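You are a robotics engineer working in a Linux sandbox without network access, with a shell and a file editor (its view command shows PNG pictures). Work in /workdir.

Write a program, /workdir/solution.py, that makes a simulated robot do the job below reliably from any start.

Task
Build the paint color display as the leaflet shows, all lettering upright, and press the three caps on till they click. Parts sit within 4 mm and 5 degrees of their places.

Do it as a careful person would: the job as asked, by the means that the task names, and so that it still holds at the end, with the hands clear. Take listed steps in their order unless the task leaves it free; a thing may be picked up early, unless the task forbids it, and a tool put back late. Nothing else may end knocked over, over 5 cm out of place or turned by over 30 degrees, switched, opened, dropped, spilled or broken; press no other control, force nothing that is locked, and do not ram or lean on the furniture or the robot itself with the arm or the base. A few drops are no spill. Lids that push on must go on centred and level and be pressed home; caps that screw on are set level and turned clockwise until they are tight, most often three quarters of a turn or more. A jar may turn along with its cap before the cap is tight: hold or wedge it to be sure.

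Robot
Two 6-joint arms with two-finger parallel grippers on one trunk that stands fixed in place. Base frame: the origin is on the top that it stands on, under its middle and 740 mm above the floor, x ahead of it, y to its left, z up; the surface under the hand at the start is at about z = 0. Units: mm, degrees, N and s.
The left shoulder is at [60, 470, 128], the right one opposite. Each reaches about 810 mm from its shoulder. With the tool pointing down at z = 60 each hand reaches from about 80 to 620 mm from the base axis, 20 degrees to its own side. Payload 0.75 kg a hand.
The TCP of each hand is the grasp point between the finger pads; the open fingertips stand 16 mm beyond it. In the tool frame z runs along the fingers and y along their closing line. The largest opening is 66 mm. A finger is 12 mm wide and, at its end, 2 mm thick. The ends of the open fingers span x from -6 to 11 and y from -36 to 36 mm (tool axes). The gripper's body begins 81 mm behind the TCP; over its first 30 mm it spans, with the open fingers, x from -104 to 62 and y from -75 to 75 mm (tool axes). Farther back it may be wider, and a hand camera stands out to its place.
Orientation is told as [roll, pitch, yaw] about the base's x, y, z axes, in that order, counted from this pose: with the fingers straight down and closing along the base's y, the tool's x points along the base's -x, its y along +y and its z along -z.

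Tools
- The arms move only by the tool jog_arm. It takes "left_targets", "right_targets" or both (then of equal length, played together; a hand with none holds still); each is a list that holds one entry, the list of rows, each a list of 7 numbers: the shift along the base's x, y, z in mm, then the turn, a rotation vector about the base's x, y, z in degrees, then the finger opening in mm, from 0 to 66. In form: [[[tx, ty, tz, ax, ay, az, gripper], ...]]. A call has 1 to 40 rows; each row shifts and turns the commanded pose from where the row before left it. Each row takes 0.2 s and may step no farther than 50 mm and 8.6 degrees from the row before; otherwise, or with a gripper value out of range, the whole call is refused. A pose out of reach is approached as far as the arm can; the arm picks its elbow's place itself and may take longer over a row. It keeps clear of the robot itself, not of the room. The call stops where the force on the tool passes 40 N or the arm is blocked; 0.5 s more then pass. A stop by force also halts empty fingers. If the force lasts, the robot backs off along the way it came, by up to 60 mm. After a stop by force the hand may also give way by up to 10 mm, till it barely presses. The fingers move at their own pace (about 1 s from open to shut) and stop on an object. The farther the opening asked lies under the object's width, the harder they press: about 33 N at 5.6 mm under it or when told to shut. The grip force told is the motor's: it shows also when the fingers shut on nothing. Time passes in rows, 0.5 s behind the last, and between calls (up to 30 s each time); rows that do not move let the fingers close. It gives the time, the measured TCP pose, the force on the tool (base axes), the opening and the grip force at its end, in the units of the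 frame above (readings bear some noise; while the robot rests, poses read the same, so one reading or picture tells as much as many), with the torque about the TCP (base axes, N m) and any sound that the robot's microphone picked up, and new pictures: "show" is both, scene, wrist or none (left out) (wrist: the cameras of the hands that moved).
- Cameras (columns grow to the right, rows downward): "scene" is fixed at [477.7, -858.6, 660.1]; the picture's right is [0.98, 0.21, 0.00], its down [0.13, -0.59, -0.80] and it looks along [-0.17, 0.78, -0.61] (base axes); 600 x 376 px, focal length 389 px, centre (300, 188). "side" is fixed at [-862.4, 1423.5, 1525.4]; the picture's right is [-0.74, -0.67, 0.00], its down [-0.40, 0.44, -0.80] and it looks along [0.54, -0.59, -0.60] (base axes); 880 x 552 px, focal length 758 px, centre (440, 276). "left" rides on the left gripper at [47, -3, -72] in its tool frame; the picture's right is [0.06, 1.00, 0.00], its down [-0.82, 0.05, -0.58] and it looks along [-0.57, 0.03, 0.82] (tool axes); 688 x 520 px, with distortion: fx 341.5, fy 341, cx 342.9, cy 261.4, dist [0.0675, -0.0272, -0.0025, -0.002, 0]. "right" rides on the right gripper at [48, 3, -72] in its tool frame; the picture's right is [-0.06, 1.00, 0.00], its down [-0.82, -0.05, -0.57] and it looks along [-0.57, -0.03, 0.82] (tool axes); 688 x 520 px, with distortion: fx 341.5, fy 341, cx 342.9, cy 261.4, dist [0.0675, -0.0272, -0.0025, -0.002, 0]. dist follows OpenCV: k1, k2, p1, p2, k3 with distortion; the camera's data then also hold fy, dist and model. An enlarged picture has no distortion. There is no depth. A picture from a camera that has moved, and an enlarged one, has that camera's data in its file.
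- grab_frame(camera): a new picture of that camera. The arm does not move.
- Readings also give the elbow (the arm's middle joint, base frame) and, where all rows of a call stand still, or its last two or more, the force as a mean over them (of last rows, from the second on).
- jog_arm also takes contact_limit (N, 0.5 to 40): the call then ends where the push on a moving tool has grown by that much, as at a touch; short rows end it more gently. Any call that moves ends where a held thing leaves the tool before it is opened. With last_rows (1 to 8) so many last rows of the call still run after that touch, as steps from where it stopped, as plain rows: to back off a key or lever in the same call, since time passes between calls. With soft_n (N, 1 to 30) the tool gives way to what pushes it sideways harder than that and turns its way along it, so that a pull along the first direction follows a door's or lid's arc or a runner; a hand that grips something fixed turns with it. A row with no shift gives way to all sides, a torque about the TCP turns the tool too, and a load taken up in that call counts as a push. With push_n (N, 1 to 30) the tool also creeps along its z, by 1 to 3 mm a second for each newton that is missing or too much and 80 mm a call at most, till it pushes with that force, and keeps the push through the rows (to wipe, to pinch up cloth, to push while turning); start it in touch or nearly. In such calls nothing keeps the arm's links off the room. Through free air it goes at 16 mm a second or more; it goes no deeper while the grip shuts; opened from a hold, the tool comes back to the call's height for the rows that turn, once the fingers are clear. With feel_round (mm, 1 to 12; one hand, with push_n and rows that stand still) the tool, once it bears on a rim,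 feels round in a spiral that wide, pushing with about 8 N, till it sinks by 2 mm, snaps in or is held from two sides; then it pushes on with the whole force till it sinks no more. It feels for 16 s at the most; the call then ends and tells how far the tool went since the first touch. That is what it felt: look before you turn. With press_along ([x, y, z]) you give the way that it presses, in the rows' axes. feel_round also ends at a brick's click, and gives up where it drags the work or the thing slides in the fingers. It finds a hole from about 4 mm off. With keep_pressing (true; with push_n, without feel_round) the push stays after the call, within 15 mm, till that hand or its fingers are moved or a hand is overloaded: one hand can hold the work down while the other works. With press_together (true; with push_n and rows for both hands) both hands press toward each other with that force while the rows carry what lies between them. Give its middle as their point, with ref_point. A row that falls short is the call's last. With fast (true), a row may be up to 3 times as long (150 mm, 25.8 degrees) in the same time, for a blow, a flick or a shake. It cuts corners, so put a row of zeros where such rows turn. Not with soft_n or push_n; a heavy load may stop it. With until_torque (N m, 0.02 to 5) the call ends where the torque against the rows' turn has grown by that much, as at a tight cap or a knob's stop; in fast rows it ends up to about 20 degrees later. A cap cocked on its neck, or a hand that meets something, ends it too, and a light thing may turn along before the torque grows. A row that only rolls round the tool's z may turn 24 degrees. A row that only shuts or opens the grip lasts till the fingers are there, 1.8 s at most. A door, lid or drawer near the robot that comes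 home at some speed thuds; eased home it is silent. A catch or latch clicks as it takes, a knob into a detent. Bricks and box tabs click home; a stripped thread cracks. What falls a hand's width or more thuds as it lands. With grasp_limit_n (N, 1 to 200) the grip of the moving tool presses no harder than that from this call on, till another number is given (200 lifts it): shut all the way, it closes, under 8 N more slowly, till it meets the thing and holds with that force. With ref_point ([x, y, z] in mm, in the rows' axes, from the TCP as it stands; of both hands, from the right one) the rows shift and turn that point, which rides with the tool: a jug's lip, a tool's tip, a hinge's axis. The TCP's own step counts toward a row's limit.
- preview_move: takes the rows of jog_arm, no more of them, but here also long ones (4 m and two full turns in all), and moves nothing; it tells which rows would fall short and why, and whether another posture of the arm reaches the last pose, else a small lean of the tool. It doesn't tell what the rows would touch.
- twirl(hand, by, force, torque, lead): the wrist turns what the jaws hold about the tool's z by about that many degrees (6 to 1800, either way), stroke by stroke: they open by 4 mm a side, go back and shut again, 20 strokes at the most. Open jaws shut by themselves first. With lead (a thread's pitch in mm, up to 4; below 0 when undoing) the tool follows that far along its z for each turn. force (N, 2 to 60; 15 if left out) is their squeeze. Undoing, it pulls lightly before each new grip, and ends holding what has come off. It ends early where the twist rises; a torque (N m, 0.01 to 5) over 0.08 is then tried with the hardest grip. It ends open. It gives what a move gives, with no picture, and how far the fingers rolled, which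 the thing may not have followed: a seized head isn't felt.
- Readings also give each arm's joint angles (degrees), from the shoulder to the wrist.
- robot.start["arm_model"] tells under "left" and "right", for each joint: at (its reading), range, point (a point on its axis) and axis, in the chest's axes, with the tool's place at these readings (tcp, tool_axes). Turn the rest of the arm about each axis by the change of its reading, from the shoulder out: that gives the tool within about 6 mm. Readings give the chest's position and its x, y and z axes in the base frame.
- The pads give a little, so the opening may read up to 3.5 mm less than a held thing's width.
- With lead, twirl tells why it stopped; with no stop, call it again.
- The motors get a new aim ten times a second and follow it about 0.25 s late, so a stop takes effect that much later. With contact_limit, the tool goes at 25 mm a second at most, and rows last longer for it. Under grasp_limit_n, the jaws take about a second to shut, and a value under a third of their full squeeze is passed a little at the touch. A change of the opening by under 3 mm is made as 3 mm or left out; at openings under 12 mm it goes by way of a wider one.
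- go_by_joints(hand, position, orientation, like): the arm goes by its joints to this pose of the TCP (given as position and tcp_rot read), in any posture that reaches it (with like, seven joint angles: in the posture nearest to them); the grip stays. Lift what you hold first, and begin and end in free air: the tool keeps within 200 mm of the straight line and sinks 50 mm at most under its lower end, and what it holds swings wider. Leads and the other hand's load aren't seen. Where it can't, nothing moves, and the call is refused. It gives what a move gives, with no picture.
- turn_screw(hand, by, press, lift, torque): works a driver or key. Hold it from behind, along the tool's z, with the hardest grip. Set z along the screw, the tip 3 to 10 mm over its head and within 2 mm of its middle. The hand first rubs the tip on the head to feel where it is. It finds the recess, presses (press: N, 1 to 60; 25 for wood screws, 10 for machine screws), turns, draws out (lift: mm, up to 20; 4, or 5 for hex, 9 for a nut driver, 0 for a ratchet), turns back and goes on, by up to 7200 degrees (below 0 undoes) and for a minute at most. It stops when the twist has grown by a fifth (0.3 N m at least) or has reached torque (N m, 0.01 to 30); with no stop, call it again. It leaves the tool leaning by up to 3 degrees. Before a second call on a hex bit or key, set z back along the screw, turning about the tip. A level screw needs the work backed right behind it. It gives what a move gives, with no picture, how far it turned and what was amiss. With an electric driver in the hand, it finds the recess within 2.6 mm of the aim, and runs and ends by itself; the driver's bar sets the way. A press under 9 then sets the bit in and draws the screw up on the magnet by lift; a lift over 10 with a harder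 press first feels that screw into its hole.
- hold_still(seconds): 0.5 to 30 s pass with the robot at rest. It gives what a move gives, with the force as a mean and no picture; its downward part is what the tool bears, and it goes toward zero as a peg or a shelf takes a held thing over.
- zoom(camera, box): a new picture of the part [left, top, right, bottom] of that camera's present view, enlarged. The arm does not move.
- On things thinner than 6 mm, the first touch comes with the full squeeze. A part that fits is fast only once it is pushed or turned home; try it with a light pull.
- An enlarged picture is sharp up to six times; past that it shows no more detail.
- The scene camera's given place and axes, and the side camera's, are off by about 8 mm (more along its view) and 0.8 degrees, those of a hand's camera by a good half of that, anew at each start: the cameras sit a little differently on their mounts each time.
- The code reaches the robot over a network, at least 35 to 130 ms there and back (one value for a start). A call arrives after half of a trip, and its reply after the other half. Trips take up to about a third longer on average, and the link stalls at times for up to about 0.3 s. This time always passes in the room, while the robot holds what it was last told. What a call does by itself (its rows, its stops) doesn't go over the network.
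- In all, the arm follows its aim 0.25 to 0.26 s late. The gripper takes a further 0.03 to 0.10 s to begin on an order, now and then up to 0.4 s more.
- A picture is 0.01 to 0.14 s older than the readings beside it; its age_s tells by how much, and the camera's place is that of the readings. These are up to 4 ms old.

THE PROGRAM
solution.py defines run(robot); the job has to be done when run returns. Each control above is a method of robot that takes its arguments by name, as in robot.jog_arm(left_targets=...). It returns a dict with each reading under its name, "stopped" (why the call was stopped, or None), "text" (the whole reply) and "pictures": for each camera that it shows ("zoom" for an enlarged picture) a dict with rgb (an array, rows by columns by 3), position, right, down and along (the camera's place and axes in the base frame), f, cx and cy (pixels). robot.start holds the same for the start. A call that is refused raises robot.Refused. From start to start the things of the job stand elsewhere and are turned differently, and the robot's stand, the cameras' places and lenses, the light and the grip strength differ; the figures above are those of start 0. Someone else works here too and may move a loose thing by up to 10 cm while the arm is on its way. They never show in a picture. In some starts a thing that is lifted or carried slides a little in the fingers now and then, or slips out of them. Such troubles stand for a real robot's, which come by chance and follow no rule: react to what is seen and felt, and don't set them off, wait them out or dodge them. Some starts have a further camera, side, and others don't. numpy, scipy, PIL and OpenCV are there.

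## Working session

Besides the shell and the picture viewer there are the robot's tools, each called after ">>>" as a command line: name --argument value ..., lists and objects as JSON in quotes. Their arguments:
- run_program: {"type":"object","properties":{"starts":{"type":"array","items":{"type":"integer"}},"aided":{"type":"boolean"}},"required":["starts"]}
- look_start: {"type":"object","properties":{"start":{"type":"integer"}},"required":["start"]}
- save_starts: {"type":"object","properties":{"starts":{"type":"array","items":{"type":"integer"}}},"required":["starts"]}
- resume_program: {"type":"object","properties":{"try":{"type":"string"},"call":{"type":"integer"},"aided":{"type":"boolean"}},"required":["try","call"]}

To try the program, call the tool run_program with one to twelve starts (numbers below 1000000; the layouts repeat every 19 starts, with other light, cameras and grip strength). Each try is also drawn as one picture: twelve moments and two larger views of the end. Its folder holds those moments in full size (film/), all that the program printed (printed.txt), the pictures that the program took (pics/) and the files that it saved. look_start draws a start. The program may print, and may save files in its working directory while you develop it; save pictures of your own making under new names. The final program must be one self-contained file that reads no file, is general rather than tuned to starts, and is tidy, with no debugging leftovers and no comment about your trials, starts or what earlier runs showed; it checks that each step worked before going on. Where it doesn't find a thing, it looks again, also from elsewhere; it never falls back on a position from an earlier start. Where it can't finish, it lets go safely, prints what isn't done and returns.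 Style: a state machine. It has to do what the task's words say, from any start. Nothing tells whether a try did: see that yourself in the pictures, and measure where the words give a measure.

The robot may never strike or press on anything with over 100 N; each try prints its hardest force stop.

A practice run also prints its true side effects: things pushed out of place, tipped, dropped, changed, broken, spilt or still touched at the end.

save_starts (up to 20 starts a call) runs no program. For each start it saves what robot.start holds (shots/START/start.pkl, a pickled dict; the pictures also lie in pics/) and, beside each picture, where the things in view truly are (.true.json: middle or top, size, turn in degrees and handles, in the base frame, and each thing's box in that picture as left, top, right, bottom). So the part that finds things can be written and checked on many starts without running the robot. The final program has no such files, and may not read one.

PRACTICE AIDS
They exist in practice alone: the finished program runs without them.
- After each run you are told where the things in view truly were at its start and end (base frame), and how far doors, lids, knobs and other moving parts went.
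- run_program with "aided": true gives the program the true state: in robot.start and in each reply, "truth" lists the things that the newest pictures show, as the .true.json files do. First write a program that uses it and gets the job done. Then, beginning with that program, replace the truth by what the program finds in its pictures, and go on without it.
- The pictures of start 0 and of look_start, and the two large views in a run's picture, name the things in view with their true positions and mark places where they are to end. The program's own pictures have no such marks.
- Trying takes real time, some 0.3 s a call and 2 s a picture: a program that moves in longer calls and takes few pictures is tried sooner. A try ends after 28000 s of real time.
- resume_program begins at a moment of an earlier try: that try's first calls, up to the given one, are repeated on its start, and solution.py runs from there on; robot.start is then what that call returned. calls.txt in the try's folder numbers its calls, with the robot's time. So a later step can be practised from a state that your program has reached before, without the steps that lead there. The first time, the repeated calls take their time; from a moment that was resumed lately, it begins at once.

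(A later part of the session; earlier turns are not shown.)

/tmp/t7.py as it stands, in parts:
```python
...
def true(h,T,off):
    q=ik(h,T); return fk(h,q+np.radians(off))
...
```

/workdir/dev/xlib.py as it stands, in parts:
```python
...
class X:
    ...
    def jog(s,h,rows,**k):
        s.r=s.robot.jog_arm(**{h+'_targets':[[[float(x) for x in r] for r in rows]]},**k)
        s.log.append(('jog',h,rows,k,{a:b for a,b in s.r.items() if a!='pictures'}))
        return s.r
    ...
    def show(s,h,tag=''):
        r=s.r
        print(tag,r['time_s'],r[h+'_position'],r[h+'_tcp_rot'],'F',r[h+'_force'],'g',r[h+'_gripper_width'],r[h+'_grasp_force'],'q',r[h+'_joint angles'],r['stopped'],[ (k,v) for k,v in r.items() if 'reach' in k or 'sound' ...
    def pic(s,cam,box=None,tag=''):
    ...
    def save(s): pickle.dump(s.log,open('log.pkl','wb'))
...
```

View /tmp/m.png

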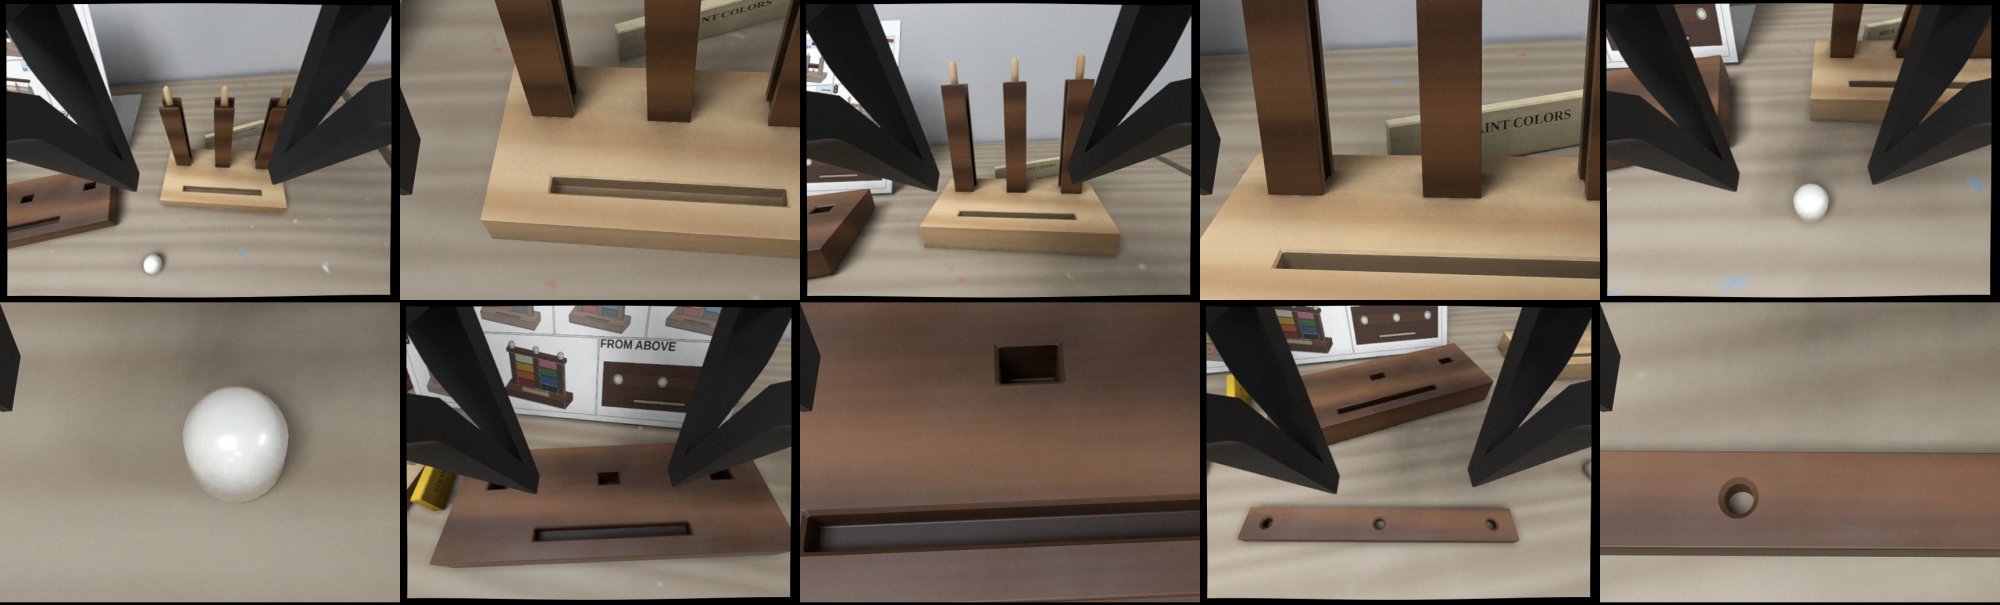

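```bash
mkdir -p /workdir/src && cd /workdir/src && cat > 00_head.py <<'E'
"""Builds the paint color display with two arms.

The readings of the arms are some millimetres and degrees off, so one Kalman filter holds the
errors of arms and cameras together with the poses of all things.  It is fed by fitting the
edges of the things' known shapes to pictures.  A state machine (class Job) takes the leaflet's
steps in their order: find the part, plan a grip, pick, hand over if need be, align under the
other hand's camera, insert, and check.  Lengths are in mm, angles in radians.
"""
import itertools

import cv2
import numpy as np

HANDS = ("left", "right")
OTHER = {"left": "right", "right": "left"}
SIDE = {"left": 1, "right": -1}
X, Y, Z = np.eye(3)
DEG = np.pi / 180
OPEN = 66.0


class Setback(Exception):
    """A step did not work out; the state machine decides how to go on."""
E
cat > 10_geometry.py <<'E'
# ---------------------------------------------------------------------------- geometry

def rot(vector):
    return cv2.Rodrigues(np.asarray(vector, float))[0]


def unrot(R):
    """The rotation vector of R."""
    axis = np.array([R[2, 1] - R[1, 2], R[0, 2] - R[2, 0], R[1, 0] - R[0, 1]]) / 2
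    sine, cosine = np.linalg.norm(axis), (np.trace(R) - 1) / 2
    if sine > 1e-6:
        return axis * np.arctan2(sine, cosine) / sine
    return axis if cosine > 0 else cv2.Rodrigues(R)[0].ravel()


def unit(v):
    return v / (np.linalg.norm(v, axis=-1, keepdims=True) + 1e-12)


def pose(R=None, p=(0, 0, 0)):
    T = np.eye(4)
    if R is not None:
        T[:3, :3] = R
    T[:3, 3] = p
    return T


def shift(p):
    return pose(None, p)


def turn(vector):
    return pose(rot(vector))


def inv(T):
    return pose(T[:3, :3].T, -T[:3, :3].T @ T[:3, 3])


def apply(T, points):
    return np.asarray(points) @ T[:3, :3].T + T[:3, 3]


def twist(x):
    """The pose of a shift x[:3] and a rotation vector x[3:]."""
    return pose(rot(x[3:]), x[:3])


def untwist(T):
    return np.r_[T[:3, 3], unrot(T[:3, :3])]


def adjoint(T):
    """Carries a small twist from the frame T to the frame that T is given in."""
    A = np.zeros((6, 6))
    A[:3, :3] = A[3:, 3:] = T[:3, :3]
    A[:3, 3:] = np.cross(T[:3, 3], T[:3, :3].T).T
    return A


def apart(A, B):
    """Distance and angle between two poses."""
    x = untwist(inv(A) @ B)
    return np.linalg.norm(x[:3]), np.linalg.norm(x[3:])


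def heading(T):
    return np.arctan2(T[1, 0], T[0, 0])


def spread(mm, degrees):
    """A pose's covariance from the deviations along and about its axes."""
    return np.diag(np.r_[np.ones(3) * mm, np.ones(3) * degrees * DEG] ** 2)


class Boxes:
    """Oriented boxes that stand for solids in the tests for clearance and for free sight."""

    def __init__(self, centre, axes, half):
        self.centre, self.axes, self.half = centre, axes, half

    @staticmethod
    def of(*spans):
        """Boxes along the axes, each given as (x0, x1, y0, y1, z0, z1)."""
        s = np.array(spans, float).reshape(-1, 3, 2)
        return Boxes(s.mean(2), np.tile(np.eye(3), (len(s), 1, 1)), abs(s[..., 1] - s[..., 0]) / 2)

    @staticmethod
    def join(groups):
        groups = list(groups) or [Boxes.of()]
        return Boxes(*(np.concatenate([getattr(g, field) for g in groups])
                       for field in ("centre", "axes", "half")))

    def at(self, T):
        return Boxes(apply(T, self.centre), T[:3, :3] @ self.axes, self.half)

    def grown(self, margin):
        return Boxes(self.centre, self.axes, np.maximum(self.half + margin, 0.05))

    def reach(self):
        return (abs(self.axes) * self.half[:, None]).sum(2)

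    def gap(self, other, most=30.0):
        """The least separation from the other boxes, up to `most`; negative where they overlap."""
        between = other.centre[None] - self.centre[:, None]
        i, j = np.nonzero((abs(between) < self.reach()[:, None] + other.reach()[None] + most).all(2))
        if not len(i):
            return most
        a, b = self.half[i], other.half[j]
        back = self.axes[i].transpose(0, 2, 1)
        R, t = back @ other.axes[j], (back @ between[i, j][..., None])[..., 0]
        A = abs(R)
        own = abs(t) - a - (A * b[:, None]).sum(2)
        theirs = abs((R * t[..., None]).sum(1)) - b - (A * a[..., None]).sum(1)
        u, v = [1, 2, 0], [2, 0, 1]
        crossed = (abs(t[:, v, None] * R[:, u] - t[:, u, None] * R[:, v])
                   - a[:, u, None] * A[:, v] - a[:, v, None] * A[:, u]
                   - b[:, None, u] * A[:, :, v] - b[:, None, v] * A[:, :, u])
        sine = np.sqrt(np.maximum(1 - R * R, 1e-9))
        crossed = np.where(sine > 0.02, crossed / sine, -np.inf).max((1, 2))
        return min(most, np.maximum(np.maximum(own.max(1), theirs.max(1)), crossed).min())

    def hide(self, eye, points, slack=1.0):
        """Which points lie more than `slack` behind the surface of a box, seen from the eye."""
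        low, high = np.minimum(points.min(0), eye), np.maximum(points.max(0), eye)
        near = (abs(self.centre - (low + high) / 2) < self.reach() + (high - low) / 2).all(1)
        axes, half = self.axes[near], self.half[near, None]
        origin = ((eye - self.centre[near])[:, None] @ axes)
        rays = points - eye
        step = unit(rays)[None] @ axes
        step = np.where(abs(step) < 1e-9, 1e-9, step)
        first, second = (-half - origin) / step, (half - origin) / step
        enter, leave = np.minimum(first, second).max(2), np.maximum(first, second).min(2)
        return ((enter < leave) & (enter > 0) & (enter < np.linalg.norm(rays, axis=1) - slack)).any(0)
E
cat > 20_kinematics.py <<'E'
# ---------------------------------------------------------------------------- the arms' build
# Joints: yaw, shoulder, elbow, forearm roll, wrist pitch, tool roll.

SHOULDER = {hand: np.array([60.0, 470.0 * SIDE[hand], 128.1]) for hand in HANDS}
UPPER_ARM, BEND, FOREARM, HAND = 305.9, 11.22 * DEG, 300.0, 199.72
JOINT_LOW = np.array([-120, -85, 18, -165, 14, -170]) * DEG
JOINT_HIGH = np.array([120, 66, 165, 165, 120, 170]) * DEG
DOWN = np.diag([-1.0, 1.0, -1.0])

PALM = Boxes.of((-20, 32, -75, 75, -120, -81), (30, 63, -10, 10, -98, -73),
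                (-104, -60, -30, 30, -140, -85), (-60, -20, -22, 22, -140, -95),
                (-35, 35, -38, 38, -215, -120))
FINGER = ((-3, 9, 0, 4, 8, 16), (-6, 12, 0, 7, 0, 8), (-9, 14, 0, 10, -10, 0), (-12, 17, 0.5, 13, -20, -10),
          (-20, 25, 1, 22, -40, -20), (-27, 31, 2, 26, -81, -40))
UPPER_BOX = Boxes.of((-32, 32, -45, 45, -30, UPPER_ARM + 30))
FORE_BOX = Boxes.of((-30, 30, -42, 42, -30, FOREARM + 10))
MAST = Boxes.of((-50, 50, -50, 50, 0, 250), (-120, 30, -50, 50, 250, 700))
ARM_FEET = Boxes.join(Boxes.of((-92, 92, -38, 38, 0, 30), (-65, 65, -27, 27, 30, 95)).at(
    pose(rot(Z * k * 45 * DEG), SHOULDER[hand] * [1, 1, 0])) for hand in HANDS for k in range(4))


def links(hand, q):
    """The poses of upper arm, forearm and tool, and each joint's axis with a point on it."""
    base = rot(Z * q[0])
    upper = pose(base @ rot(Y * (q[1] + BEND)), SHOULDER[hand])
    fore = pose(base @ rot(Y * (q[1] + q[2])), apply(upper, Z * UPPER_ARM))
    wrist = apply(fore, Z * FOREARM)
    rolled = fore[:3, :3] @ rot(Z * q[3])
    R = rolled @ rot(Y * q[4]) @ rot(Z * q[5])
    axes = np.array([Z, base[:, 1], base[:, 1], fore[:3, 2], rolled[:, 1], R[:, 2]])
    points = np.array([SHOULDER[hand], SHOULDER[hand], fore[:3, 3], wrist, wrist, wrist])
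    return upper, fore, pose(R, wrist + HAND * R[:, 2]), axes, points


def forward(hand, q):
    return links(hand, q)[2]


def inverse(hand, T):
    """The joint angles for a pose of the tool, with the elbow up; None beyond the arm's length."""
    wrist = T[:3, 3] - HAND * T[:3, 2] - SHOULDER[hand]
    cosine = (wrist @ wrist - UPPER_ARM ** 2 - FOREARM ** 2) / (2 * UPPER_ARM * FOREARM)
    if abs(cosine) > 1:
        return None
    fold = np.arccos(cosine)
    yaw = np.arctan2(wrist[1], wrist[0])
    lean = (np.arctan2(np.hypot(*wrist[:2]), wrist[2])
            - np.arctan2(FOREARM * np.sin(fold), UPPER_ARM + FOREARM * cosine))
    M = (rot(Z * yaw) @ rot(Y * (lean + fold))).T @ T[:3, :3]
    return np.array([yaw, lean - BEND, fold + BEND, np.arctan2(M[1, 2], M[0, 2]),
                     np.arccos(np.clip(M[2, 2], -1, 1)), np.arctan2(M[2, 1], -M[2, 0])])


def joint_room(q):
    """How far the joints are from the ends of the ranges in use; negative beyond them."""
    return -1.0 if q is None else min((q - JOINT_LOW).min(), (JOINT_HIGH - q).min())


def finger_boxes(opening):
    g = opening / 2
    return Boxes.of(*[(x0, x1, s * (g + y0), s * (g + y1), z0, z1)
                      for s in (1, -1) for x0, x1, y0, y1, z0, z1 in FINGER])


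def gripper_boxes(opening):
    return Boxes.join([finger_boxes(opening), PALM])


def read_tool(reading, hand):
    roll, pitch, yaw = np.radians(reading[hand + "_tcp_rot"])
    return pose(rot(Z * yaw) @ rot(Y * pitch) @ rot(X * roll) @ DOWN, reading[hand + "_position"])


def read_camera(picture):
    U, _, V = np.linalg.svd(np.array([picture["right"], picture["down"], picture["along"]]).T)
    return pose(U @ V, picture["position"])
E
cat > 30_shapes.py <<'E'
# ---------------------------------------------------------------------------- shapes of the things

class Shape:
    """A thing's boxes, its straight edges, and the point clouds of its round pieces."""

    def __init__(self, size):
        self.size = np.array(size, float)
        self.spans, self.edges, self.rounds = [], [], []

    @property
    def boxes(self):
        return Boxes.of(*self.spans)

    def solid(self, *span):
        self.spans.append(span)
        return self

    def edge(self, start, end, normal, other_normal, bevel=0.0, doubt=0.1):
        self.edges.append(np.r_[start, end, normal, other_normal, bevel, doubt])
        return self

    def block(self, *span, bevel=0.0, foot_doubt=0.5):
        """A box with its twelve edges; shadows make the ones at its foot less certain."""
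        ends = np.reshape(span, (3, 2)).astype(float)
        for along, i, j in itertools.product(range(3), (0, 1), (0, 1)):
            a, b = (along + 1) % 3, (along + 2) % 3
            start, end = ends[:, 0].copy(), ends[:, 1].copy()
            start[a] = end[a] = ends[a, i]
            start[b] = end[b] = ends[b, j]
            self.edge(start, end, np.eye(3)[a] * (2 * i - 1), np.eye(3)[b] * (2 * j - 1), bevel,
                      foot_doubt if end[2] == ends[2, 0] else 0.1)
        return self.solid(*span)

    def rim(self, corners, normal=Z, doubt=0.5):
        for start, end in zip(corners, np.roll(corners, -1, 0)):
            self.edge(start, end, normal, normal, 0.0, doubt)
        return self

    def slot(self, x, y, z, length, width):
        return self.rim(np.array([(x + a * length / 2, y + b * width / 2, z)
                                  for a, b in ((-1, -1), (1, -1), (1, 1), (-1, 1))]))

    def hole(self, x, z, radius):
        return self.rim(np.array([(x + radius * np.cos(a), radius * np.sin(a), z)
                                  for a in np.arange(12) * 30 * DEG]), Z * np.sign(z))

    def lathe(self, profile):
        """A convex piece turned about z from (radius, z) pairs."""
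        angles = np.arange(32) * np.pi / 16
        self.rounds.append(np.array([(r * np.cos(a), r * np.sin(a), z) for r, z in profile for a in angles]))
        return self

    def outline(self, eye, pitch):
        """Points, about `pitch` apart, on the edges that face the eye.

        Each row holds the point, the edge's direction, the way out of the silhouette (zero on
        an inner edge), the edge's number and its doubt in mm.
        """
        rows = []
        for number, edge in enumerate(self.edges):
            start, end, n1, n2 = edge[:12].reshape(4, 3)
            sight = unit(eye - (start + end) / 2)
            facing = (n1 @ sight > 0.03, n2 @ sight > 0.03)
            if not any(facing):
                continue
            along, out, inset = unit(end - start), np.zeros(3), (n1 + n2) / 2
            if not all(facing):
                out = unit(np.cross(along, sight))
                out *= np.sign(out @ inset)
                inset = n2 if out @ n1 > out @ n2 else n1
            count = int(np.clip(np.linalg.norm(end - start) / pitch, 1, 40))
            points = start + np.outer((np.arange(count) + 1) / (count + 1), end - start) - inset * edge[12]
            rows.append(np.c_[points, np.tile(np.r_[along, out, number, edge[13]], (count, 1))])
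        for number, cloud in enumerate(self.rounds):
            sight = unit(cloud.mean(0) - eye)
            across = np.linalg.svd(sight[None])[2][1:]
            flat = (cloud - eye) @ across.T / ((cloud - eye) @ sight)[:, None] * 1000
            hull = cloud[cv2.convexHull(flat.astype(np.float32), returnPoints=False).ravel()]
            hull = np.vstack([hull, hull[:1]])
            way = np.r_[0, np.cumsum(np.linalg.norm(np.diff(hull @ across.T, axis=0), axis=1))]
            count = int(np.clip(2 * way[-1] / pitch, 16, 48))
            stations = (np.arange(count)[:, None] + [0.2, 0.5, 0.8]) * way[-1] / count
            before, points, after = np.array([np.interp(stations, way, c) for c in hull.T]).transpose(2, 1, 0)
            along = unit((after - before) @ across.T @ across)
            out = np.cross(along, sight)
            out *= np.sign(((points - cloud.mean(0)) * out).sum(1))[:, None]
            numbers = len(self.edges) + 4 * number + np.arange(count) * 4 // count
            rows.append(np.c_[points, along, out, numbers, np.full(count, 0.15)])
        return np.vstack(rows) if rows else np.zeros((0, 11))


POST_PITCH, POST_ROW, SLOT_ROW = 100.0, 14.0, -32.0
TENON, POST_BODY, PIN = 20.0, 130.0, 26.0
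SHOULDER_Z = TENON - 88.0
POST_TOP_Z = SHOULDER_Z + POST_BODY
HOLDER_PITCH, HOLDER_ROW = 66.0, 25.0


def plank(length, thickness, height):
    return Shape((length, thickness, height)).block(
        -length / 2, length / 2, -thickness / 2, thickness / 2, -height / 2, height / 2, bevel=0.8, foot_doubt=0.3)


def plinth_shape():
    shape = Shape((270, 100, 34)).block(-135, 135, -50, 50, -17, 17)
    for k in (-1, 0, 1):
        shape.slot(k * POST_PITCH, POST_ROW, 16.5, 19.4, 13)
    return shape.slot(0, SLOT_ROW, 16.5, 122, 10)


def post_shape():
    shape = Shape((24, 22, 176))
    shape.block(-12, 12, -11, -5.5, SHOULDER_Z, POST_TOP_Z, foot_doubt=0.3)
    shape.block(-12, 12, 5.5, 11, SHOULDER_Z, POST_TOP_Z, foot_doubt=0.3)
    shape.solid(-5.5, 5.5, -5.5, 5.5, SHOULDER_Z, POST_TOP_Z)
    shape.block(-8, 8, -5, 5, -88, SHOULDER_Z)
    shape.solid(-3.5, 3.5, -3.5, 3.5, POST_TOP_Z, 88)
    return shape.lathe([(4, POST_TOP_Z), (4, 82), (3, 86), (1.5, 88)])


def rail_shape():
    shape = Shape((240, 28, 12)).block(-120, 120, -14, 14, -6, 6, foot_doubt=0.3)
    for k, z in itertools.product((-1, 0, 1), (-6, 6)):
        shape.hole(k * POST_PITCH, z, 7)
    return shape


def cap_shape():
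    profile = [(7.5, -11.5), (10, -7), (11.2, -3)] + [(11.5 * np.cos(a), 11.5 * np.sin(a))
                                                       for a in np.arange(0, 90, 10) * DEG]
    return Shape((23, 23, 23)).solid(-10, 10, -10, 10, -11.5, 11.5).lathe(profile)


SHAPES = {"plinth": plinth_shape(), "post": post_shape(), "rail": rail_shape(), "cap": cap_shape(),
          "slat": plank(88, 10, 32), "sign": plank(120, 8, 32)}
E
cat > 40_belief.py <<'E'
# ---------------------------------------------------------------------------- belief

class Frame:
    """A pose relative to a parent frame, with its six places in the filter's state."""

    def __init__(self, name, parent, local, index, kind=None):
        self.name, self.parent, self.local, self.index, self.kind = name, parent, local, index, kind
        self.shape = SHAPES.get(kind)
        self.known = False


class Belief:
    """A Kalman filter over the errors of arms and cameras and the poses of the things.

    A parent is None (the table), a hand's name (its tool) or another frame.  Each joint is off
    by a fixed offset, a sag under its load, and a drift that fades as the arm moves on.
    """

    OFFSET = np.array([1.2, 1.2, 1.2, 3.5, 3.0, 3.0]) * DEG
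    SAG = np.array([0.0, 0.3, 0.3, 0.4, 0.4, 0.0]) * DEG
    DRIFT = np.array([0.08, 0.08, 0.1, 0.2, 0.2, 0.2]) * DEG

    def __init__(self, start):
        self.P = np.zeros((0, 0))
        self.things, self.base, self.camera, self.mount = [], {}, {}, {}
        self.error, self.error_index, self.joints, self.opening = {}, {}, {}, {}
        for hand in HANDS:
            tool = read_tool(start, hand)
            self.joints[hand], self.opening[hand] = inverse(hand, tool), start[hand + "_gripper_width"]
            self.error[hand] = np.zeros((3, 6))
            self.error_index[hand] = self._extend(np.diag(np.r_[self.OFFSET, self.SAG, self.DRIFT] ** 2))
            self.base[hand] = self._frame(hand, None, shift(SHOULDER[hand]), spread(1.0, 0.1))
            self.mount[hand] = inv(tool) @ read_camera(start["pictures"][hand])
            self.camera[hand] = self._frame(hand, hand, self.mount[hand], spread(4.0, 0.5))
        for name, picture in start["pictures"].items():
            if name in ("scene", "side"):
                self.camera[name] = self._frame(name, None, read_camera(picture), spread(10.0, 0.9))

    def _extend(self, covariance):
        index = slice(len(self.P), len(self.P) + len(covariance))
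        self.P = np.pad(self.P, (0, len(covariance)))
        self.P[index, index] = covariance
        return index

    def _frame(self, name, parent, local, covariance, kind=None):
        return Frame(name, parent, local, self._extend(covariance), kind)

    def add(self, name, kind):
        self.things.append(self._frame(name, None, np.eye(4), spread(1.0, 1.0), kind))
        return self.things[-1]

    def read_joints(self, hand, q):
        """Takes new joint readings; the drift of each joint fades with the way gone."""
        way = abs(q - self.joints[hand])
        keep = np.exp(-(way + 0.3 * way.max()) / 0.6 - 0.002)
        index = np.arange(len(self.P))[self.error_index[hand]][12:]
        self.error[hand][2] *= keep
        self.P[index] *= keep[:, None]
        self.P[:, index] *= keep
        self.P[index, index] += (1 - keep ** 2) * self.DRIFT ** 2
        self.joints[hand] = q

    @staticmethod
    def _loads(hand, q):
        _, _, tool, axes, points = links(hand, q)
        levers = np.cross(apply(tool, Z * -100) - points, -Z)
        return (levers * axes).sum(1) / [1, 400, 300, 100, 100, 1]

    def joint_error(self, hand, q):
        offset, sag, drift = self.error[hand]
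        return offset + sag * self._loads(hand, q) + drift

    def true_links(self, hand, q=None):
        """As links(), with the errors known so far."""
        q = self.joints[hand] if q is None else q
        B = self.base[hand].local @ shift(-SHOULDER[hand])
        upper, fore, tool, axes, points = links(hand, q + self.joint_error(hand, q))
        return B @ upper, B @ fore, B @ tool, axes @ B[:3, :3].T, apply(B, points)

    def tool(self, hand, q=None):
        return self.true_links(hand, q)[2]

    def joints_for(self, hand, T):
        """The joint readings at which the tool truly has the pose T, or None."""
        q = inverse(hand, shift(SHOULDER[hand]) @ inv(self.base[hand].local) @ T)
        return None if q is None else q - self.joint_error(hand, q - self.error[hand][0])

    def where(self, frame):
        if frame is None:
            return np.eye(4)
        return self.tool(frame) if frame in HANDS else self.where(frame.parent) @ frame.local

    def _jacobian(self, frame):
        """How the state moves a frame, as a twist in the table's axes."""
        if frame is None:
            return np.zeros((6, len(self.P)))
        if frame in HANDS:
            axes, points = self.true_links(frame)[3:]
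            columns = np.c_[np.cross(points, axes), axes].T
            J = self._jacobian(self.base[frame])
            J[:, self.error_index[frame]] = np.c_[columns, columns * self._loads(frame, self.joints[frame]), columns]
            return J
        J = self._jacobian(frame.parent)
        J[:, frame.index] = adjoint(self.where(frame))
        return J

    def relative(self, frame, origin):
        """A frame's pose seen from another, and how the state moves it along its own axes."""
        T = self.where(frame)
        return inv(self.where(origin)) @ T, adjoint(inv(T)) @ (self._jacobian(frame) - self._jacobian(origin))

    def doubt(self, frame, origin):
        J = self.relative(frame, origin)[1]
        return J @ self.P @ J.T

    def put(self, thing, parent, local, covariance):
        """Forgets what was known of a thing and gives it a new pose."""
        self.P[thing.index] = self.P[:, thing.index] = 0
        self.P[thing.index, thing.index] = covariance
        thing.parent, thing.local, thing.known = parent, local, True

    def attach(self, thing, parent):
        """Lets a thing move with another parent from now on."""
        local, J = self.relative(thing, parent)
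        self.P[thing.index] = J @ self.P
        self.P[:, thing.index] = self.P @ J.T
        thing.parent, thing.local = parent, local

    def loosen(self, thing, covariance):
        self.P[thing.index, thing.index] += covariance

    def correct(self, frame, origin, seen, information):
        """Takes in a fit: `seen` is the best relative pose given the prior and a picture."""
        for _ in range(3):
            T, J = self.relative(frame, origin)
            PJ = self.P @ J.T
            self._step(PJ @ np.linalg.solve(J @ PJ, untwist(inv(T) @ seen)))
        self.P -= PJ @ np.linalg.solve(information @ J @ PJ + np.eye(6), information) @ PJ.T
        self.P = (self.P + self.P.T) / 2

    def _step(self, dx):
        for hand in HANDS:
            self.error[hand] += dx[self.error_index[hand]].reshape(3, 6)
        for frame in [*self.base.values(), *self.camera.values(), *self.things]:
            frame.local = frame.local @ twist(dx[frame.index])

    def arm_boxes(self, hand, q=None, opening=None):
        upper, fore, tool = self.true_links(hand, q)[:3]
        gripper = gripper_boxes(self.opening[hand] if opening is None else opening)
        return Boxes.join([UPPER_BOX.at(upper), FORE_BOX.at(fore), gripper.at(tool)])

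    def thing_boxes(self, without=()):
        return Boxes.join(thing.shape.boxes.at(self.where(thing))
                          for thing in self.things if thing.known and thing not in without)

    def screens(self, camera, thing):
        """All that may hide a thing from a camera."""
        arms = [finger_boxes(self.opening[hand]).at(self.tool(hand)) if hand == camera
                else self.arm_boxes(hand) for hand in HANDS]
        return Boxes.join([self.thing_boxes([thing]), MAST, ARM_FEET, *arms])
E
cat > 50_vision.py <<'E'
# ---------------------------------------------------------------------------- fitting edges

class View:
    """A picture, freed of distortion."""

    def __init__(self, camera, picture):
        self.camera, self.f = camera, picture["f"]
        self.centre = np.array([picture["cx"], picture["cy"]])
        self.rgb = np.ascontiguousarray(picture["rgb"])
        self.size = np.array(self.rgb.shape[1::-1])
        self.valid = np.ones(self.rgb.shape[:2], np.uint8)
        if picture.get("dist") is not None:
            K = np.array([[self.f, 0, self.centre[0]], [0, self.f, self.centre[1]], [0, 0, 1]])
            lens = K.copy()
            lens[1, 1] = picture.get("fy", self.f)
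            dist = np.asarray(picture["dist"], float)
            self.rgb, self.valid = (cv2.undistort(image, lens, dist, None, K) for image in (self.rgb, self.valid))
        self.valid = cv2.erode(self.valid, np.ones((7, 7)), borderValue=0) > 0
        self.tones = cv2.GaussianBlur(np.sqrt(self.rgb.astype(np.float32) + 8), (0, 0), 0.7)

    def pixels(self, points):
        """Where points, given in the camera's frame, lie in the picture."""
        return points[..., :2] / np.maximum(points[..., 2:], 1.0) * self.f + self.centre

    def rays(self, pixels):
        flat = (np.asarray(pixels, float) - self.centre) / self.f
        return np.concatenate([flat, np.ones(flat.shape[:-1] + (1,))], -1)

    def read(self, image, pixels):
        """The image's values at the nearest pixels."""
        u, v = np.moveaxis(np.clip(pixels + 0.5, 0, self.size - 1).astype(int), -1, 0)
        return image[v, u]

    def steps(self, pixels, normals, reach, count):
        """The strongest steps of colour along each normal: their offsets and strengths."""
        across, along = np.arange(-reach - 2, reach + 3), np.arange(-2, 3) * 1.2
        grid = (pixels[:, None, None] + across[:, None, None] * normals[:, None, None]
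                + along[:, None] * (normals[:, None, None, ::-1] * [1, -1]))
        grid = grid.reshape(len(pixels), -1, 2).astype(np.float32)
        profile = cv2.remap(self.tones, grid, None, cv2.INTER_LINEAR, borderMode=cv2.BORDER_REPLICATE)
        profile = profile.reshape(len(pixels), len(across), len(along), 3).mean(2)
        slope = np.linalg.norm(profile[:, 2:] - profile[:, :-2], axis=2)
        before, here, after = slope[:, :-2], slope[:, 1:-1], slope[:, 2:]
        peaks = np.where((here >= before) & (here > after), here, 0)
        exact = np.clip((before - after) / np.minimum(2 * (before - 2 * here + after), -1e-6), -0.5, 0.5)
        best = np.argsort(-peaks, 1)[:, :count]
        return best - reach + np.take_along_axis(exact, best, 1), np.take_along_axis(peaks, best, 1)


class Fit:
    """Fits a thing's edges to a view.  Poses are those of the thing in the camera's frame."""

    def __init__(self, belief, view, thing):
        self.belief, self.view, self.thing = belief, view, thing
        self.camera = belief.camera[view.camera]
        self.expected = belief.relative(thing, self.camera)[0]
        self.prior = belief.doubt(thing, self.camera)
        self.screens = belief.screens(view.camera, thing).at(inv(belief.where(self.camera))).grown(0.5)
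        self.pose, self.information, self.support, self.count = self.expected, None, 0.0, 0

    def _sample(self):
        """Lays points on the visible edges, with their normals in the picture and the Jacobian."""
        view, T, shape = self.view, self.pose, self.thing.shape
        scale = view.f / max(np.linalg.norm(T[:3, 3]), 40.0)
        eye = inv(T)[:3, 3]
        rows = shape.outline(eye, max(5 / scale, 2.0))
        points = apply(T, rows[:, :3])
        pixels = view.pixels(points)
        keep = (points[:, 2] > 25) & view.read(view.valid, pixels)
        if keep.any():
            keep[keep] = ~(self.screens.hide(np.zeros(3), points[keep], 2.5)
                           | shape.boxes.grown(-0.9).hide(eye, rows[keep, :3]))
        tangents = view.pixels(points + 0.1 * rows[:, 3:6] @ T[:3, :3].T) - pixels
        keep &= np.linalg.norm(tangents, axis=1) > 0.025 * scale
        rows, points, self.pixels = rows[keep], points[keep], pixels[keep]
        self.normals = unit(tangents[keep])[:, ::-1] * [1, -1]
        slope = np.c_[self.normals, -(self.normals * points[:, :2]).sum(1) / points[:, 2]]
        slope = (slope * view.f / points[:, 2:]) @ T[:3, :3]
        self.J = np.c_[slope, np.cross(rows[:, :3], slope)]
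        self.edge = rows[:, 9].astype(int)
        self.bias = np.hypot(0.25, rows[:, 10] * view.f / points[:, 2])
        self.count = len(rows)
        return self.count >= 10

    def _search(self, covariance, starts, rng):
        """Moves the pose to where most edge points meet a step, trying from many starts."""
        extent = np.sqrt(((self.J @ covariance) * self.J).sum(1))
        reach = int(np.clip(3 * np.percentile(extent, 80) + 3, 4, 90))
        offsets, strength = self.view.steps(self.pixels, self.normals, reach, 3 if reach < 12 else 6)
        worth = np.clip((strength - 0.12) / 0.5, 0, 1) ** 0.7 * (0.8 + 0.2 * np.minimum(strength / 3, 1))
        x = rng.multivariate_normal(np.zeros(6), covariance, starts, method="cholesky") * 1.2
        x[0] = 0
        stiffness, pull = np.linalg.inv(self.prior), untwist(inv(self.pose) @ self.expected)
        share = np.bincount(self.edge)[self.edge]
        outer = (self.J[:, :, None] * self.J[:, None]).reshape(-1, 36)
        for width in np.geomspace(max(reach / 6, 1.2), 0.7, 7):
            miss = offsets[None] - (x @ self.J.T)[..., None]
            match = worth / (1 + miss ** 2 / (width ** 2 + 2 * self.bias[:, None] ** 2)) ** 2
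            choice = match.argmax(2)[..., None]
            match, miss = (np.take_along_axis(a, choice, 2)[..., 0] for a in (match, miss))
            weight = match / (0.3 * width ** 2 + 0.5 * share * self.bias ** 2)
            information = (weight @ outer).reshape(-1, 6, 6)
            force = (weight * miss) @ self.J + (pull - x) @ stiffness
            x += np.linalg.solve(information + stiffness, force[..., None])[..., 0]
        score = (match / np.sqrt(share)).sum(1) - 0.25 * (((x - pull) @ stiffness) * (x - pull)).sum(1)
        best = score.argmax()
        self.pose, self.information = self.pose @ twist(x[best]), information[best]
        self.match, self.miss = match[best], miss[best]
        self.support = self.match.mean()

    def run(self, start=None):
        """Searches round the expected pose, or near a given one; returns the edges' support."""
        rng, covariance = np.random.default_rng(0), self.prior
        if start is not None:
            self.pose = start
            covariance = np.linalg.inv(np.linalg.inv(covariance) + np.linalg.inv(spread(3.0, 3.0)))
        for starts, narrowing in ((120, 1.0), (20, 0.1), (1, 1e-4)):
            if not self._sample():
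                self.support = 0.0
                break
            self._search(covariance * narrowing + spread(1e-3, 1e-3), starts, rng)
        return self.support

    @property
    def surprise(self):
        """How far the fit lies from the expected pose, in standard deviations."""
        x = untwist(inv(self.expected) @ self.pose)
        return np.sqrt(x @ np.linalg.solve(self.prior, x))

    def accept(self):
        self.belief.correct(self.thing, self.camera, self.pose, self.information)
E
cat > /workdir/dev/lib.py <<'E'
"""loads the src modules as one namespace, plus drawing helpers"""
import glob,pickle,sys,time
for _f in sorted(glob.glob('/workdir/src/[0-9]*.py')): exec(compile(open(_f).read(),_f,'exec'))
from PIL import Image
np.set_printoptions(precision=2,suppress=True,linewidth=200)
def montage(ims,out='/tmp/m.png',cols=2,rot180=True,maxw=1600):
    h=max(i.shape[0] for i in ims);w=max(i.shape[1] for i in ims);rows=(len(ims)+cols-1)//cols
    W=np.zeros((h*rows,w*cols,3),np.uint8)
    for k,i in enumerate(ims):
        if rot180:i=i[::-1,::-1]
        W[k//cols*h:k//cols*h+i.shape[0],k%cols*w:k%cols*w+i.shape[1]]=i
    if W.shape[1]>maxw: W=cv2.resize(W,None,fx=maxw/W.shape[1],fy=maxw/W.shape[1],interpolation=cv2.INTER_AREA)
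    Image.fromarray(W).save(out)
def bright(v,g=1.3): return np.clip(v.rgb*g,0,255).astype(np.uint8)
def draw_fit(im,f,s=1):
    if f.count>=10 and hasattr(f,'match') and len(f.match)==len(f.pixels):
        for u,m in zip(f.pixels,f.match): cv2.circle(im,tuple(np.round((u+.5)*s-.5).astype(int)),1,(0,255,0) if m>.4 else (255,0,0),-1)
def draw_boxes(im,v,B,col=(255,255,0)):
    S=np.array(list(itertools.product((-1,1),repeat=3)))
    for c,R,h in zip(B.centre,B.axes,B.half):
        P=c+(S*h)@R.T
        for i in range(8):
            for b in(1,2,4):
                if not i&b and P[i,2]>5 and P[i|b,2]>5:
                    cv2.line(im,*[tuple(np.clip(np.round(v.pixels(P[k])),-9999,9999).astype(int)) for k in(i,i|b)],col,1)
KIND={'display plinth':'plinth','grooved post':'post','top rail':'rail','china post cap':'cap','title sign':'sign'}
def kind_of(t): return KIND.get(t['name'],'slat' if 'slat' in t['name'] else None)
def truth_pose(t):
    R=rot(Z*t['yaw']*DEG)
    if t.get('tilt',0)>60: R=R@rot(X*np.pi/2)
    return pose(R,t['centre'])
def start_of(s):
    return pickle.load(open(f'/workdir/shots/{s%19}/start.pkl','rb'))
E
cd /workdir; python - <<'E'
import sys; sys.path.insert(0,'dev')
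from lib import *
for s in (0,1,5,12):
    st=start_of(s); b=Belief(st)
    print(s,[untwist(b.mount[h])*[1,1,1,57.3,57.3,57.3] for h in HANDS], st['pictures']['left']['f'],st['pictures']['left']['dist'],st['pictures']['left']['along'].tolist())
print(st.keys()); print({k:v for k,v in st['pictures']['scene'].items() if k!='rgb'})
import json; print([t for t in json.load(open(glob.glob('shots/12/pics/*side*true.json')[0]))['things'] if 'yellow' in t['name']] if 0 else open(glob.glob('shots/12/pics/*side*true.json')[0]).read()[:1500])
E
```

```text
0 [array([ 46.74,  -2.33, -71.24, -28.08, -26.54,  83.57]), array([ 46.9 ,   1.83, -71.2 , -26.92, -28.54,  90.2 ])] 341.5 [ 0.07 -0.03 -0.   -0.    0.  ] [0.5664, 0.0413, -0.823]
1 [array([ 47.02,  -3.63, -71.41, -28.14, -26.41,  83.64]), array([ 48.2 ,   2.35, -71.29, -26.85, -28.45,  90.18])] 341.5 [ 0.07 -0.03 -0.   -0.    0.  ] [0.567, 0.0397, -0.8228]
5 [array([ 47.92,  -2.21, -71.42, -27.97, -26.36,  83.55]), array([ 46.97,   3.13, -71.47, -26.71, -28.39,  90.13])] 341.5 [ 0.07 -0.03 -0.   -0.    0.  ] [0.5652, 0.0437, -0.8238]
12 [array([ 48.02,  -2.14, -71.01, -28.13, -26.46,  83.69]), array([ 47.08,   3.52, -71.38, -26.93, -28.49,  90.27])] 341.5 [ 0.07 -0.03 -0.   -0.    0.  ] [0.5674, 0.042, -0.8224]
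dict_keys(['stopped', 'text', 'time_s', 'left_position', 'left_tcp_rot', 'left_force', 'left_wrist_torque', 'left_gripper_width', 'left_grasp_force', 'left_joint angles', 'left_elbow', 'right_position', 'right_tcp_rot', 'right_force', 'right_wrist_torque', 'right_gripper_width', 'right_grasp_force', 'right_joint angles', 'right_elbow', 'chest position', 'chest axes', 'pictures', 'arm_model'])
{'position': array([-339.9,  810.5,  948.6]), 'right': array([-0.78, -0.62,  0.  ]), 'down': array([-0.4 ,  0.5 , -0.77]), 'along': array([ 0.48, -0.6 , -0.64]), 'f': 516.5, 'cx': 300.0, 'cy': 188.0, 'age_s': 0.039}
{"time_s": 0.0, "things": [{"name": "display plinth", "centre": [413.0, -84.0, 17.0], "size": [270.0, 100.0, 34.0], "yaw": 88.0, "tilt": 0, "foot_top_z": [0.0, 34.0], "box": [451, 285, 541, 375]}, {"name": "title sign", "centre": [277.0, -97.0, 28.0], "size": [120.0, 8.0, 32.0], "yaw": 162.0, "tilt": 0, "foot_top_z": [12.0, 44.0], "box": [388, 331, 457, 357]}, {"name": "top rail", "centre": [268.0, -132.0, 6.0], "size": [240.0, 28.0, 12.0], "yaw": 90.0, "tilt": 0, "foot_top_z": [0.0, 12.0], "box": [388, 332, 476, 405]}, {"name": "grooved post", "centre": [320.0, -309.0, 93.0], "size": [24.0, 22.0, 176.0], "yaw": -90.0, "tilt": 0, "foot_top_z": [5.0, 181.0], "box": [508, 306, 533, 401]}, {"name": "grooved post", "centre": [320.0, -375.0, 93.0], "size": [24.0, 22.0, 176.0], "yaw": -90.0, "tilt": 0, "foot_top_z": [5.0, 181.0], "box": [535, 325, 562, 423]}, {"name": "grooved post", "centre": [320.0, -441.0, 93.0], "size": [24.0, 22.0, 176.0], "yaw": -90.0, "tilt": 0, "foot_top_z": [5.0, 181.0], "box": [564, 345, 595, 447]}, {"name": "red sample slat", "centre": [240.0, 190.0, 16.0], "size": [88.0, 10.0, 32.0], "yaw": 72.0, "tilt": 0, "foot_top_z": [0.0, 32.0], "box": [328, 277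, 339, 310]}, {"name": "orange sample slat", "centre": [135.0, 304.0, 16.0], "size": [88.0, 10.0, 32.0], "yaw": 175.0, "tilt": 0, "foot_top_z": [0.0, 32.0], "box": [240, 272, 285, 296]}, {"name": "yellow sample slat", "centre": [452.0, 91.0, 5.0], "size": [88.0, 10.0, 32.0], "yaw": 13.0, "tilt": 90, "foot_to
```

```bash
cd /workdir; python - <<'E'
import sys; sys.path.insert(0,'dev')
from lib import *
for s in range(0,19,2):
    st=start_of(s)
    am=st['arm_model']
    q=inverse('right',read_tool(st,'right'))/DEG
    print(s,st['chest position'],np.array(st['chest axes']).ravel()[[1,2,5]].tolist(), q-np.array(st['right_joint angles'])[[0,1,3,4,5,6]], inverse('left',read_tool(st,'left'))/DEG-np.array(st['left_joint angles'])[[0,1,3,4,5,6]]*[-1,1,1,-1,1,-1],st['left_position'],st['right_position'])
print(am['left'])
E
cat > /tmp/t1.py <<'E'
import sys; sys.path.insert(0,'/workdir/dev')
from lib import *
import json
def world(s):
    st=start_of(s); b=Belief(st); seen=[]
    for f in glob.glob(f'/workdir/shots/{s%19}/pics/*true.json'):
        for t in json.load(open(f))['things']:
            if kind_of(t) and not any(u['name']==t['name'] and u['centre']==t['centre'] for u in seen): seen.append(t)
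    for t in seen:
        th=b.add(t['name'],kind_of(t)); th.truth=truth_pose(t)
        b.put(th,None,th.truth,spread([.4,.4,.15],[.05,.05,.4]) if t['tilt']<3 else spread(1,2))
    return b
def goto(b,r):
    for h in HANDS: b.read_joints(h,inverse(h,read_tool(r,h))); b.opening[h]=r[h+'_gripper_width']
def view_of(b,cam,p):
    if cam in HANDS: b.read_joints(cam,inverse(cam,read_camera(p)@inv(b.mount[cam])))
    return View(cam,p)
def multi(b,v,th,n=40):
    # wide start for an uncalibrated camera
    f0=Fit(b,v,th); rng=np.random.default_rng(1); best=None
    for k in range(n):
        f=Fit(b,v,th); f.run(f.expected@twist(rng.multivariate_normal(np.zeros(6),f.prior)*(k>0)))
        sc=f.support*f.count**.5-.1*f.surprise**2
        if best is None or sc>best[0]: best=(sc,f)
    return best[1]
if __name__=='__main__':
  s=int(sys.argv[1]); b=world(s); L=pickle.load(open(f'/workdir/runs/008_start{s}/survey.pkl','rb')); ims=[]
  for i,(cam,p,r,t) in enumerate(L):
    goto(b,r); v=view_of(b,cam,p); im=bright(v); t0=time.time(); out=[]
    for th in sorted(b.things,key=lambda t:t.kind!='plinth'):
        if th.kind=='post': continue
        f=multi(b,v,th) if i in(0,8) and th.kind=='plinth' else Fit(b,v,th)
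        if not f.count: f.run()
        if f.count>=10:
            out.append(f'{th.name.split()[0]} {f.count} {f.support:.2f} s{f.surprise:.1f}'); draw_fit(im,f)
            if f.support>.5 and f.surprise<5: f.accept()
    print(i,cam,f'{time.time()-t0:.2f}s',' | '.join(out)); ims.append(im)
  for h in HANDS: print(h,b.error[h]/DEG,untwist(inv(b.mount[h])@b.camera[h].local)*[1,1,1,57,57,57])
  montage(ims[:16],cols=4,maxw=2000)
E
python /tmp/t1.py 6
```

```text
0 [-0.1, 0.1, 128.1] [-0.0002, 0.0, 0.0] [ 0.08  0.05  0.03 -0.08  0.02  0.06] [ 0.02  0.06 -0.06  0.06  0.04  0.03] [365.8, 203.7, 222.2] [347.4, -67.9, 221.2]
2 [-0.0, 0.2, 127.9] [-0.0002, 0.0, 0.0] [ 0.01 -0.06  0.1  -0.11 -0.05  0.11] [-0.03 -0.02  0.06 -0.01 -0.11 -0.03] [437.9, 386.3, 223.5] [288.9, -16.7, 220.8]
4 [0.2, -0.1, 128.1] [-0.0002, 0.0, 0.0] [ 0.02 -0.03  0.11 -0.02 -0.08  0.03] [ 0.03 -0.01  0.01  0.01 -0.06  0.03] [322.3, 147.6, 222.6] [332.8, -121.4, 242.2]
6 [-0.1, 0.1, 128.1] [-0.0002, 0.0, 0.0] [ 0.06  0.01  0.01 -0.1   0.02  0.06] [ 0.03  0.09 -0.02  0.04 -0.02  0.04] [326.7, 137.1, 223.0] [327.0, -136.0, 223.3]
8 [-0.2, -0.1, 128.1] [-0.0002, 0.0, 0.0] [-0.05 -0.05  0.17  0.05 -0.1   0.04] [-0.02  0.02  0.07  0.07 -0.08  0.  ] [296.6, 194.7, 258.4] [338.0, -107.3, 247.6]
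10 [0.0, 0.0, 128.0] [0.0, 0.0, 0.0] [ 0.02 -0.04  0.03 -0.09  0.01  0.02] [ 0.04 -0.38  0.69  0.   -0.38 -0.06] [353.0, 31.3, 221.0] [319.7, -269.8, 224.5]
12 [-0.1, -0.1, 128.0] [-0.0002, 0.0, 0.0] [-0.01 -0.04  0.09 -0.02 -0.07  0.08] [-0.02  0.02  0.    0.04  0.05 -0.03] [348.1, 65.5, 221.8] [346.9, -234.1, 258.1]
14 [-0.1, -0.1, 127.8] [-0.0002, 0.0, 0.0] [ 0.06 -0.16  0.26 -0.13 -0.22 -0.02] [-0.01 -0.02 -0.01  0.05  0.   -0.01] [345.1, 332.3, 265.1] [350.2, -51.1, 221.2]
16 [0.0, 0.0, 128.1] [-0.0002, 0.0, 0.0] [ 0.04 -0.07  0.14 -0.01 -0.1   0.03] [ 0.03  0.01 -0.01  0.07 -0.09 -0.07] [343.4, 239.4, 252.6] [344.3, -82.5, 221.4]
18 [0.0, -0.0, 128.2] [-0.0002, 0.0, 0.0] [ 0.02 -0.13  0.27 -0.03 -0.22  0.02] [-0.04  0.    0.05  0.08 -0.04 -0.03] [340.7, 243.5, 270.6] [344.4, -82.7, 221.5]
{'at': [38.92, 1.3, 0.0, 80.32, -0.02, 99.09, 38.8], 'range': [[-175.0, 175.0], [-104.0, 70.0], [0.0, 0.0], [2.0, 178.0], [-175.0, 175.0], [-105.0, 126.0], [-175.0, 175.0]], 'point': [[60.0, 470.0, -48.0], [60.0, 470.0, 0.0], [60.0, 470.0, 0.0], [111.6, 428.3, 298.6], [265.6, 304.0, 327.8], [342.6, 241.9, 342.3], [341.6, 242.7, 237.6]], 'axis': [[0.0, 0.0, -1.0], [0.6282, 0.7781, 0.0], [0.0, 0.0, 0.0], [0.6282, 0.7781, 0.0], [-0.7698, 0.6215, -0.1457], [0.6281, 0.7781, 0.0004], [0.0094, -0.0081, 0.9999]], 'slides': [False, False, False, False, False, False, False], 'tcp': [340.8, 243.5, 142.6], 'tool_axes': [[-1.0, 0.0011, 0.0086], [0.0012, 1.0, 0.0081], [-0.0086, 0.0081, -0.9999]]}
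0 right 1.29s display 234 0.69 s1.4 | title 14 0.79 s0.5 | green 46 0.81 s1.4
1 right 0.13s display 206 0.66 s1.1 | title 80 0.53 s0.9 | top 116 0.49 s2.2 | white 57 0.59 s1.8 | green 18 0.74 s0.9
2 right 0.12s display 183 0.54 s1.2 | title 81 0.77 s0.5 | top 91 0.70 s1.5 | china 21 0.74 s0.4
3 right 0.09s display 64 0.68 s0.8 | title 39 0.66 s0.5 | top 69 0.72 s0.7 | china 14 0.48 s0.7
4 right 0.06s display 29 0.46 s1.0
5 right 0.06s display 31 0.62 s0.6
6 right 0.06s display 155 0.61 s1.2
7 right 0.09s display 182 0.63 s0.8 | title 33 0.80 s0.4 | top 37 0.34 s1.7
8 left 1.00s display 172 0.58 s1.2 | red 63 0.72 s1.3 | orange 40 0.68 s0.8 | yellow 18 0.76 s1.4 | green 60 0.56 s0.5
9 left 0.15s display 90 0.73 s1.1 | title 74 0.63 s1.3 | top 133 0.45 s2.2 | red 51 0.67 s1.3 | white 62 0.70 s0.5 | green 63 0.73 s0.8 | pink 37 0.69 s1.2
10 left 0.16s display 63 0.61 s1.2 | top 13 0.76 s0.2 | red 48 0.69 s1.1 | yellow 42 0.90 s0.7 | white 35 0.71 s0.2 | black 13 0.86 s0.6 | blue 34 0.59 s0.6 | green 54 0.63 s0.8 | pink 16 0.38 s0.4
11 left 0.14s top 43 0.62 s1.4 | red 46 0.46 s2.0 | orange 60 0.68 s2.2 | yellow 51 0.74 s2.9 | white 26 0.11 s0.8 | black 51 0.66 s1.0 | blue 63 0.38 s4.1 | pink 50 0.76 s1.3
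12 left 0.10s orange 63 0.72 s1.2 | yellow 23 0.72 s1.6 | black 54 0.62 s0.6 | pink 12 0.58 s2.0
13 left 0.08s orange 36 0.56 s0.3 | yellow 17 0.73 s0.8 | black 66 0.63 s0.9
14 left 0.12s display 47 0.62 s0.4 | red 60 0.76 s0.7 | orange 63 0.65 s1.0 | yellow 57 0.67 s1.5 | black 23 0.61 s1.0 | green 48 0.67 s0.9
15 left 0.13s display 12 0.87 s0.8 | red 49 0.69 s1.6 | orange 50 0.59 s0.7 | yellow 51 0.82 s1.0 | white 14 0.67 s1.4 | black 54 0.62 s0.6 | green 19 0.69 s1.4
16 scene 0.13s display 121 0.72 s1.0 | title 36 0.69 s0.9 | top 60 0.52 s0.8 | red 27 0.55 s0.1 | orange 15 0.80 s0.8 | yellow 24 0.77 s0.6 | white 10 0.62 s0.2 | black 21 0.39 s0.3 | green 25 0.70 s0.3 | pink 21 0.79 s1.0
17 side 0.12s display 94 0.74 s1.2 | title 30 0.55 s0.8 | top 78 0.58 s1.8 | red 18 0.42 s0.6 | orange 27 0.63 s0.8 | yellow 24 0.70 s0.3 | white 27 0.71 s0.5 | black 27 0.49 s0.4 | blue 27 0.71 s1.7
left [[ 0.18  0.92 -0.58 -0.48  1.42 -0.41]
 [ 0.   -0.29  0.03 -0.06  0.01  0.  ]
 [-0.03  0.01  0.02  0.08  0.    0.09]] [ 0.85  5.56  5.07 -0.02 -0.14 -0.17]
right [[-0.66  0.03  0.35  2.5  -1.36 -1.76]
 [ 0.    0.01 -0.   -0.2  -0.06  0.  ]
 [-0.01 -0.03 -0.01 -0.02  0.05 -0.06]] [-3.68 -2.16  1.74  0.2  -0.14 -0.08]
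```

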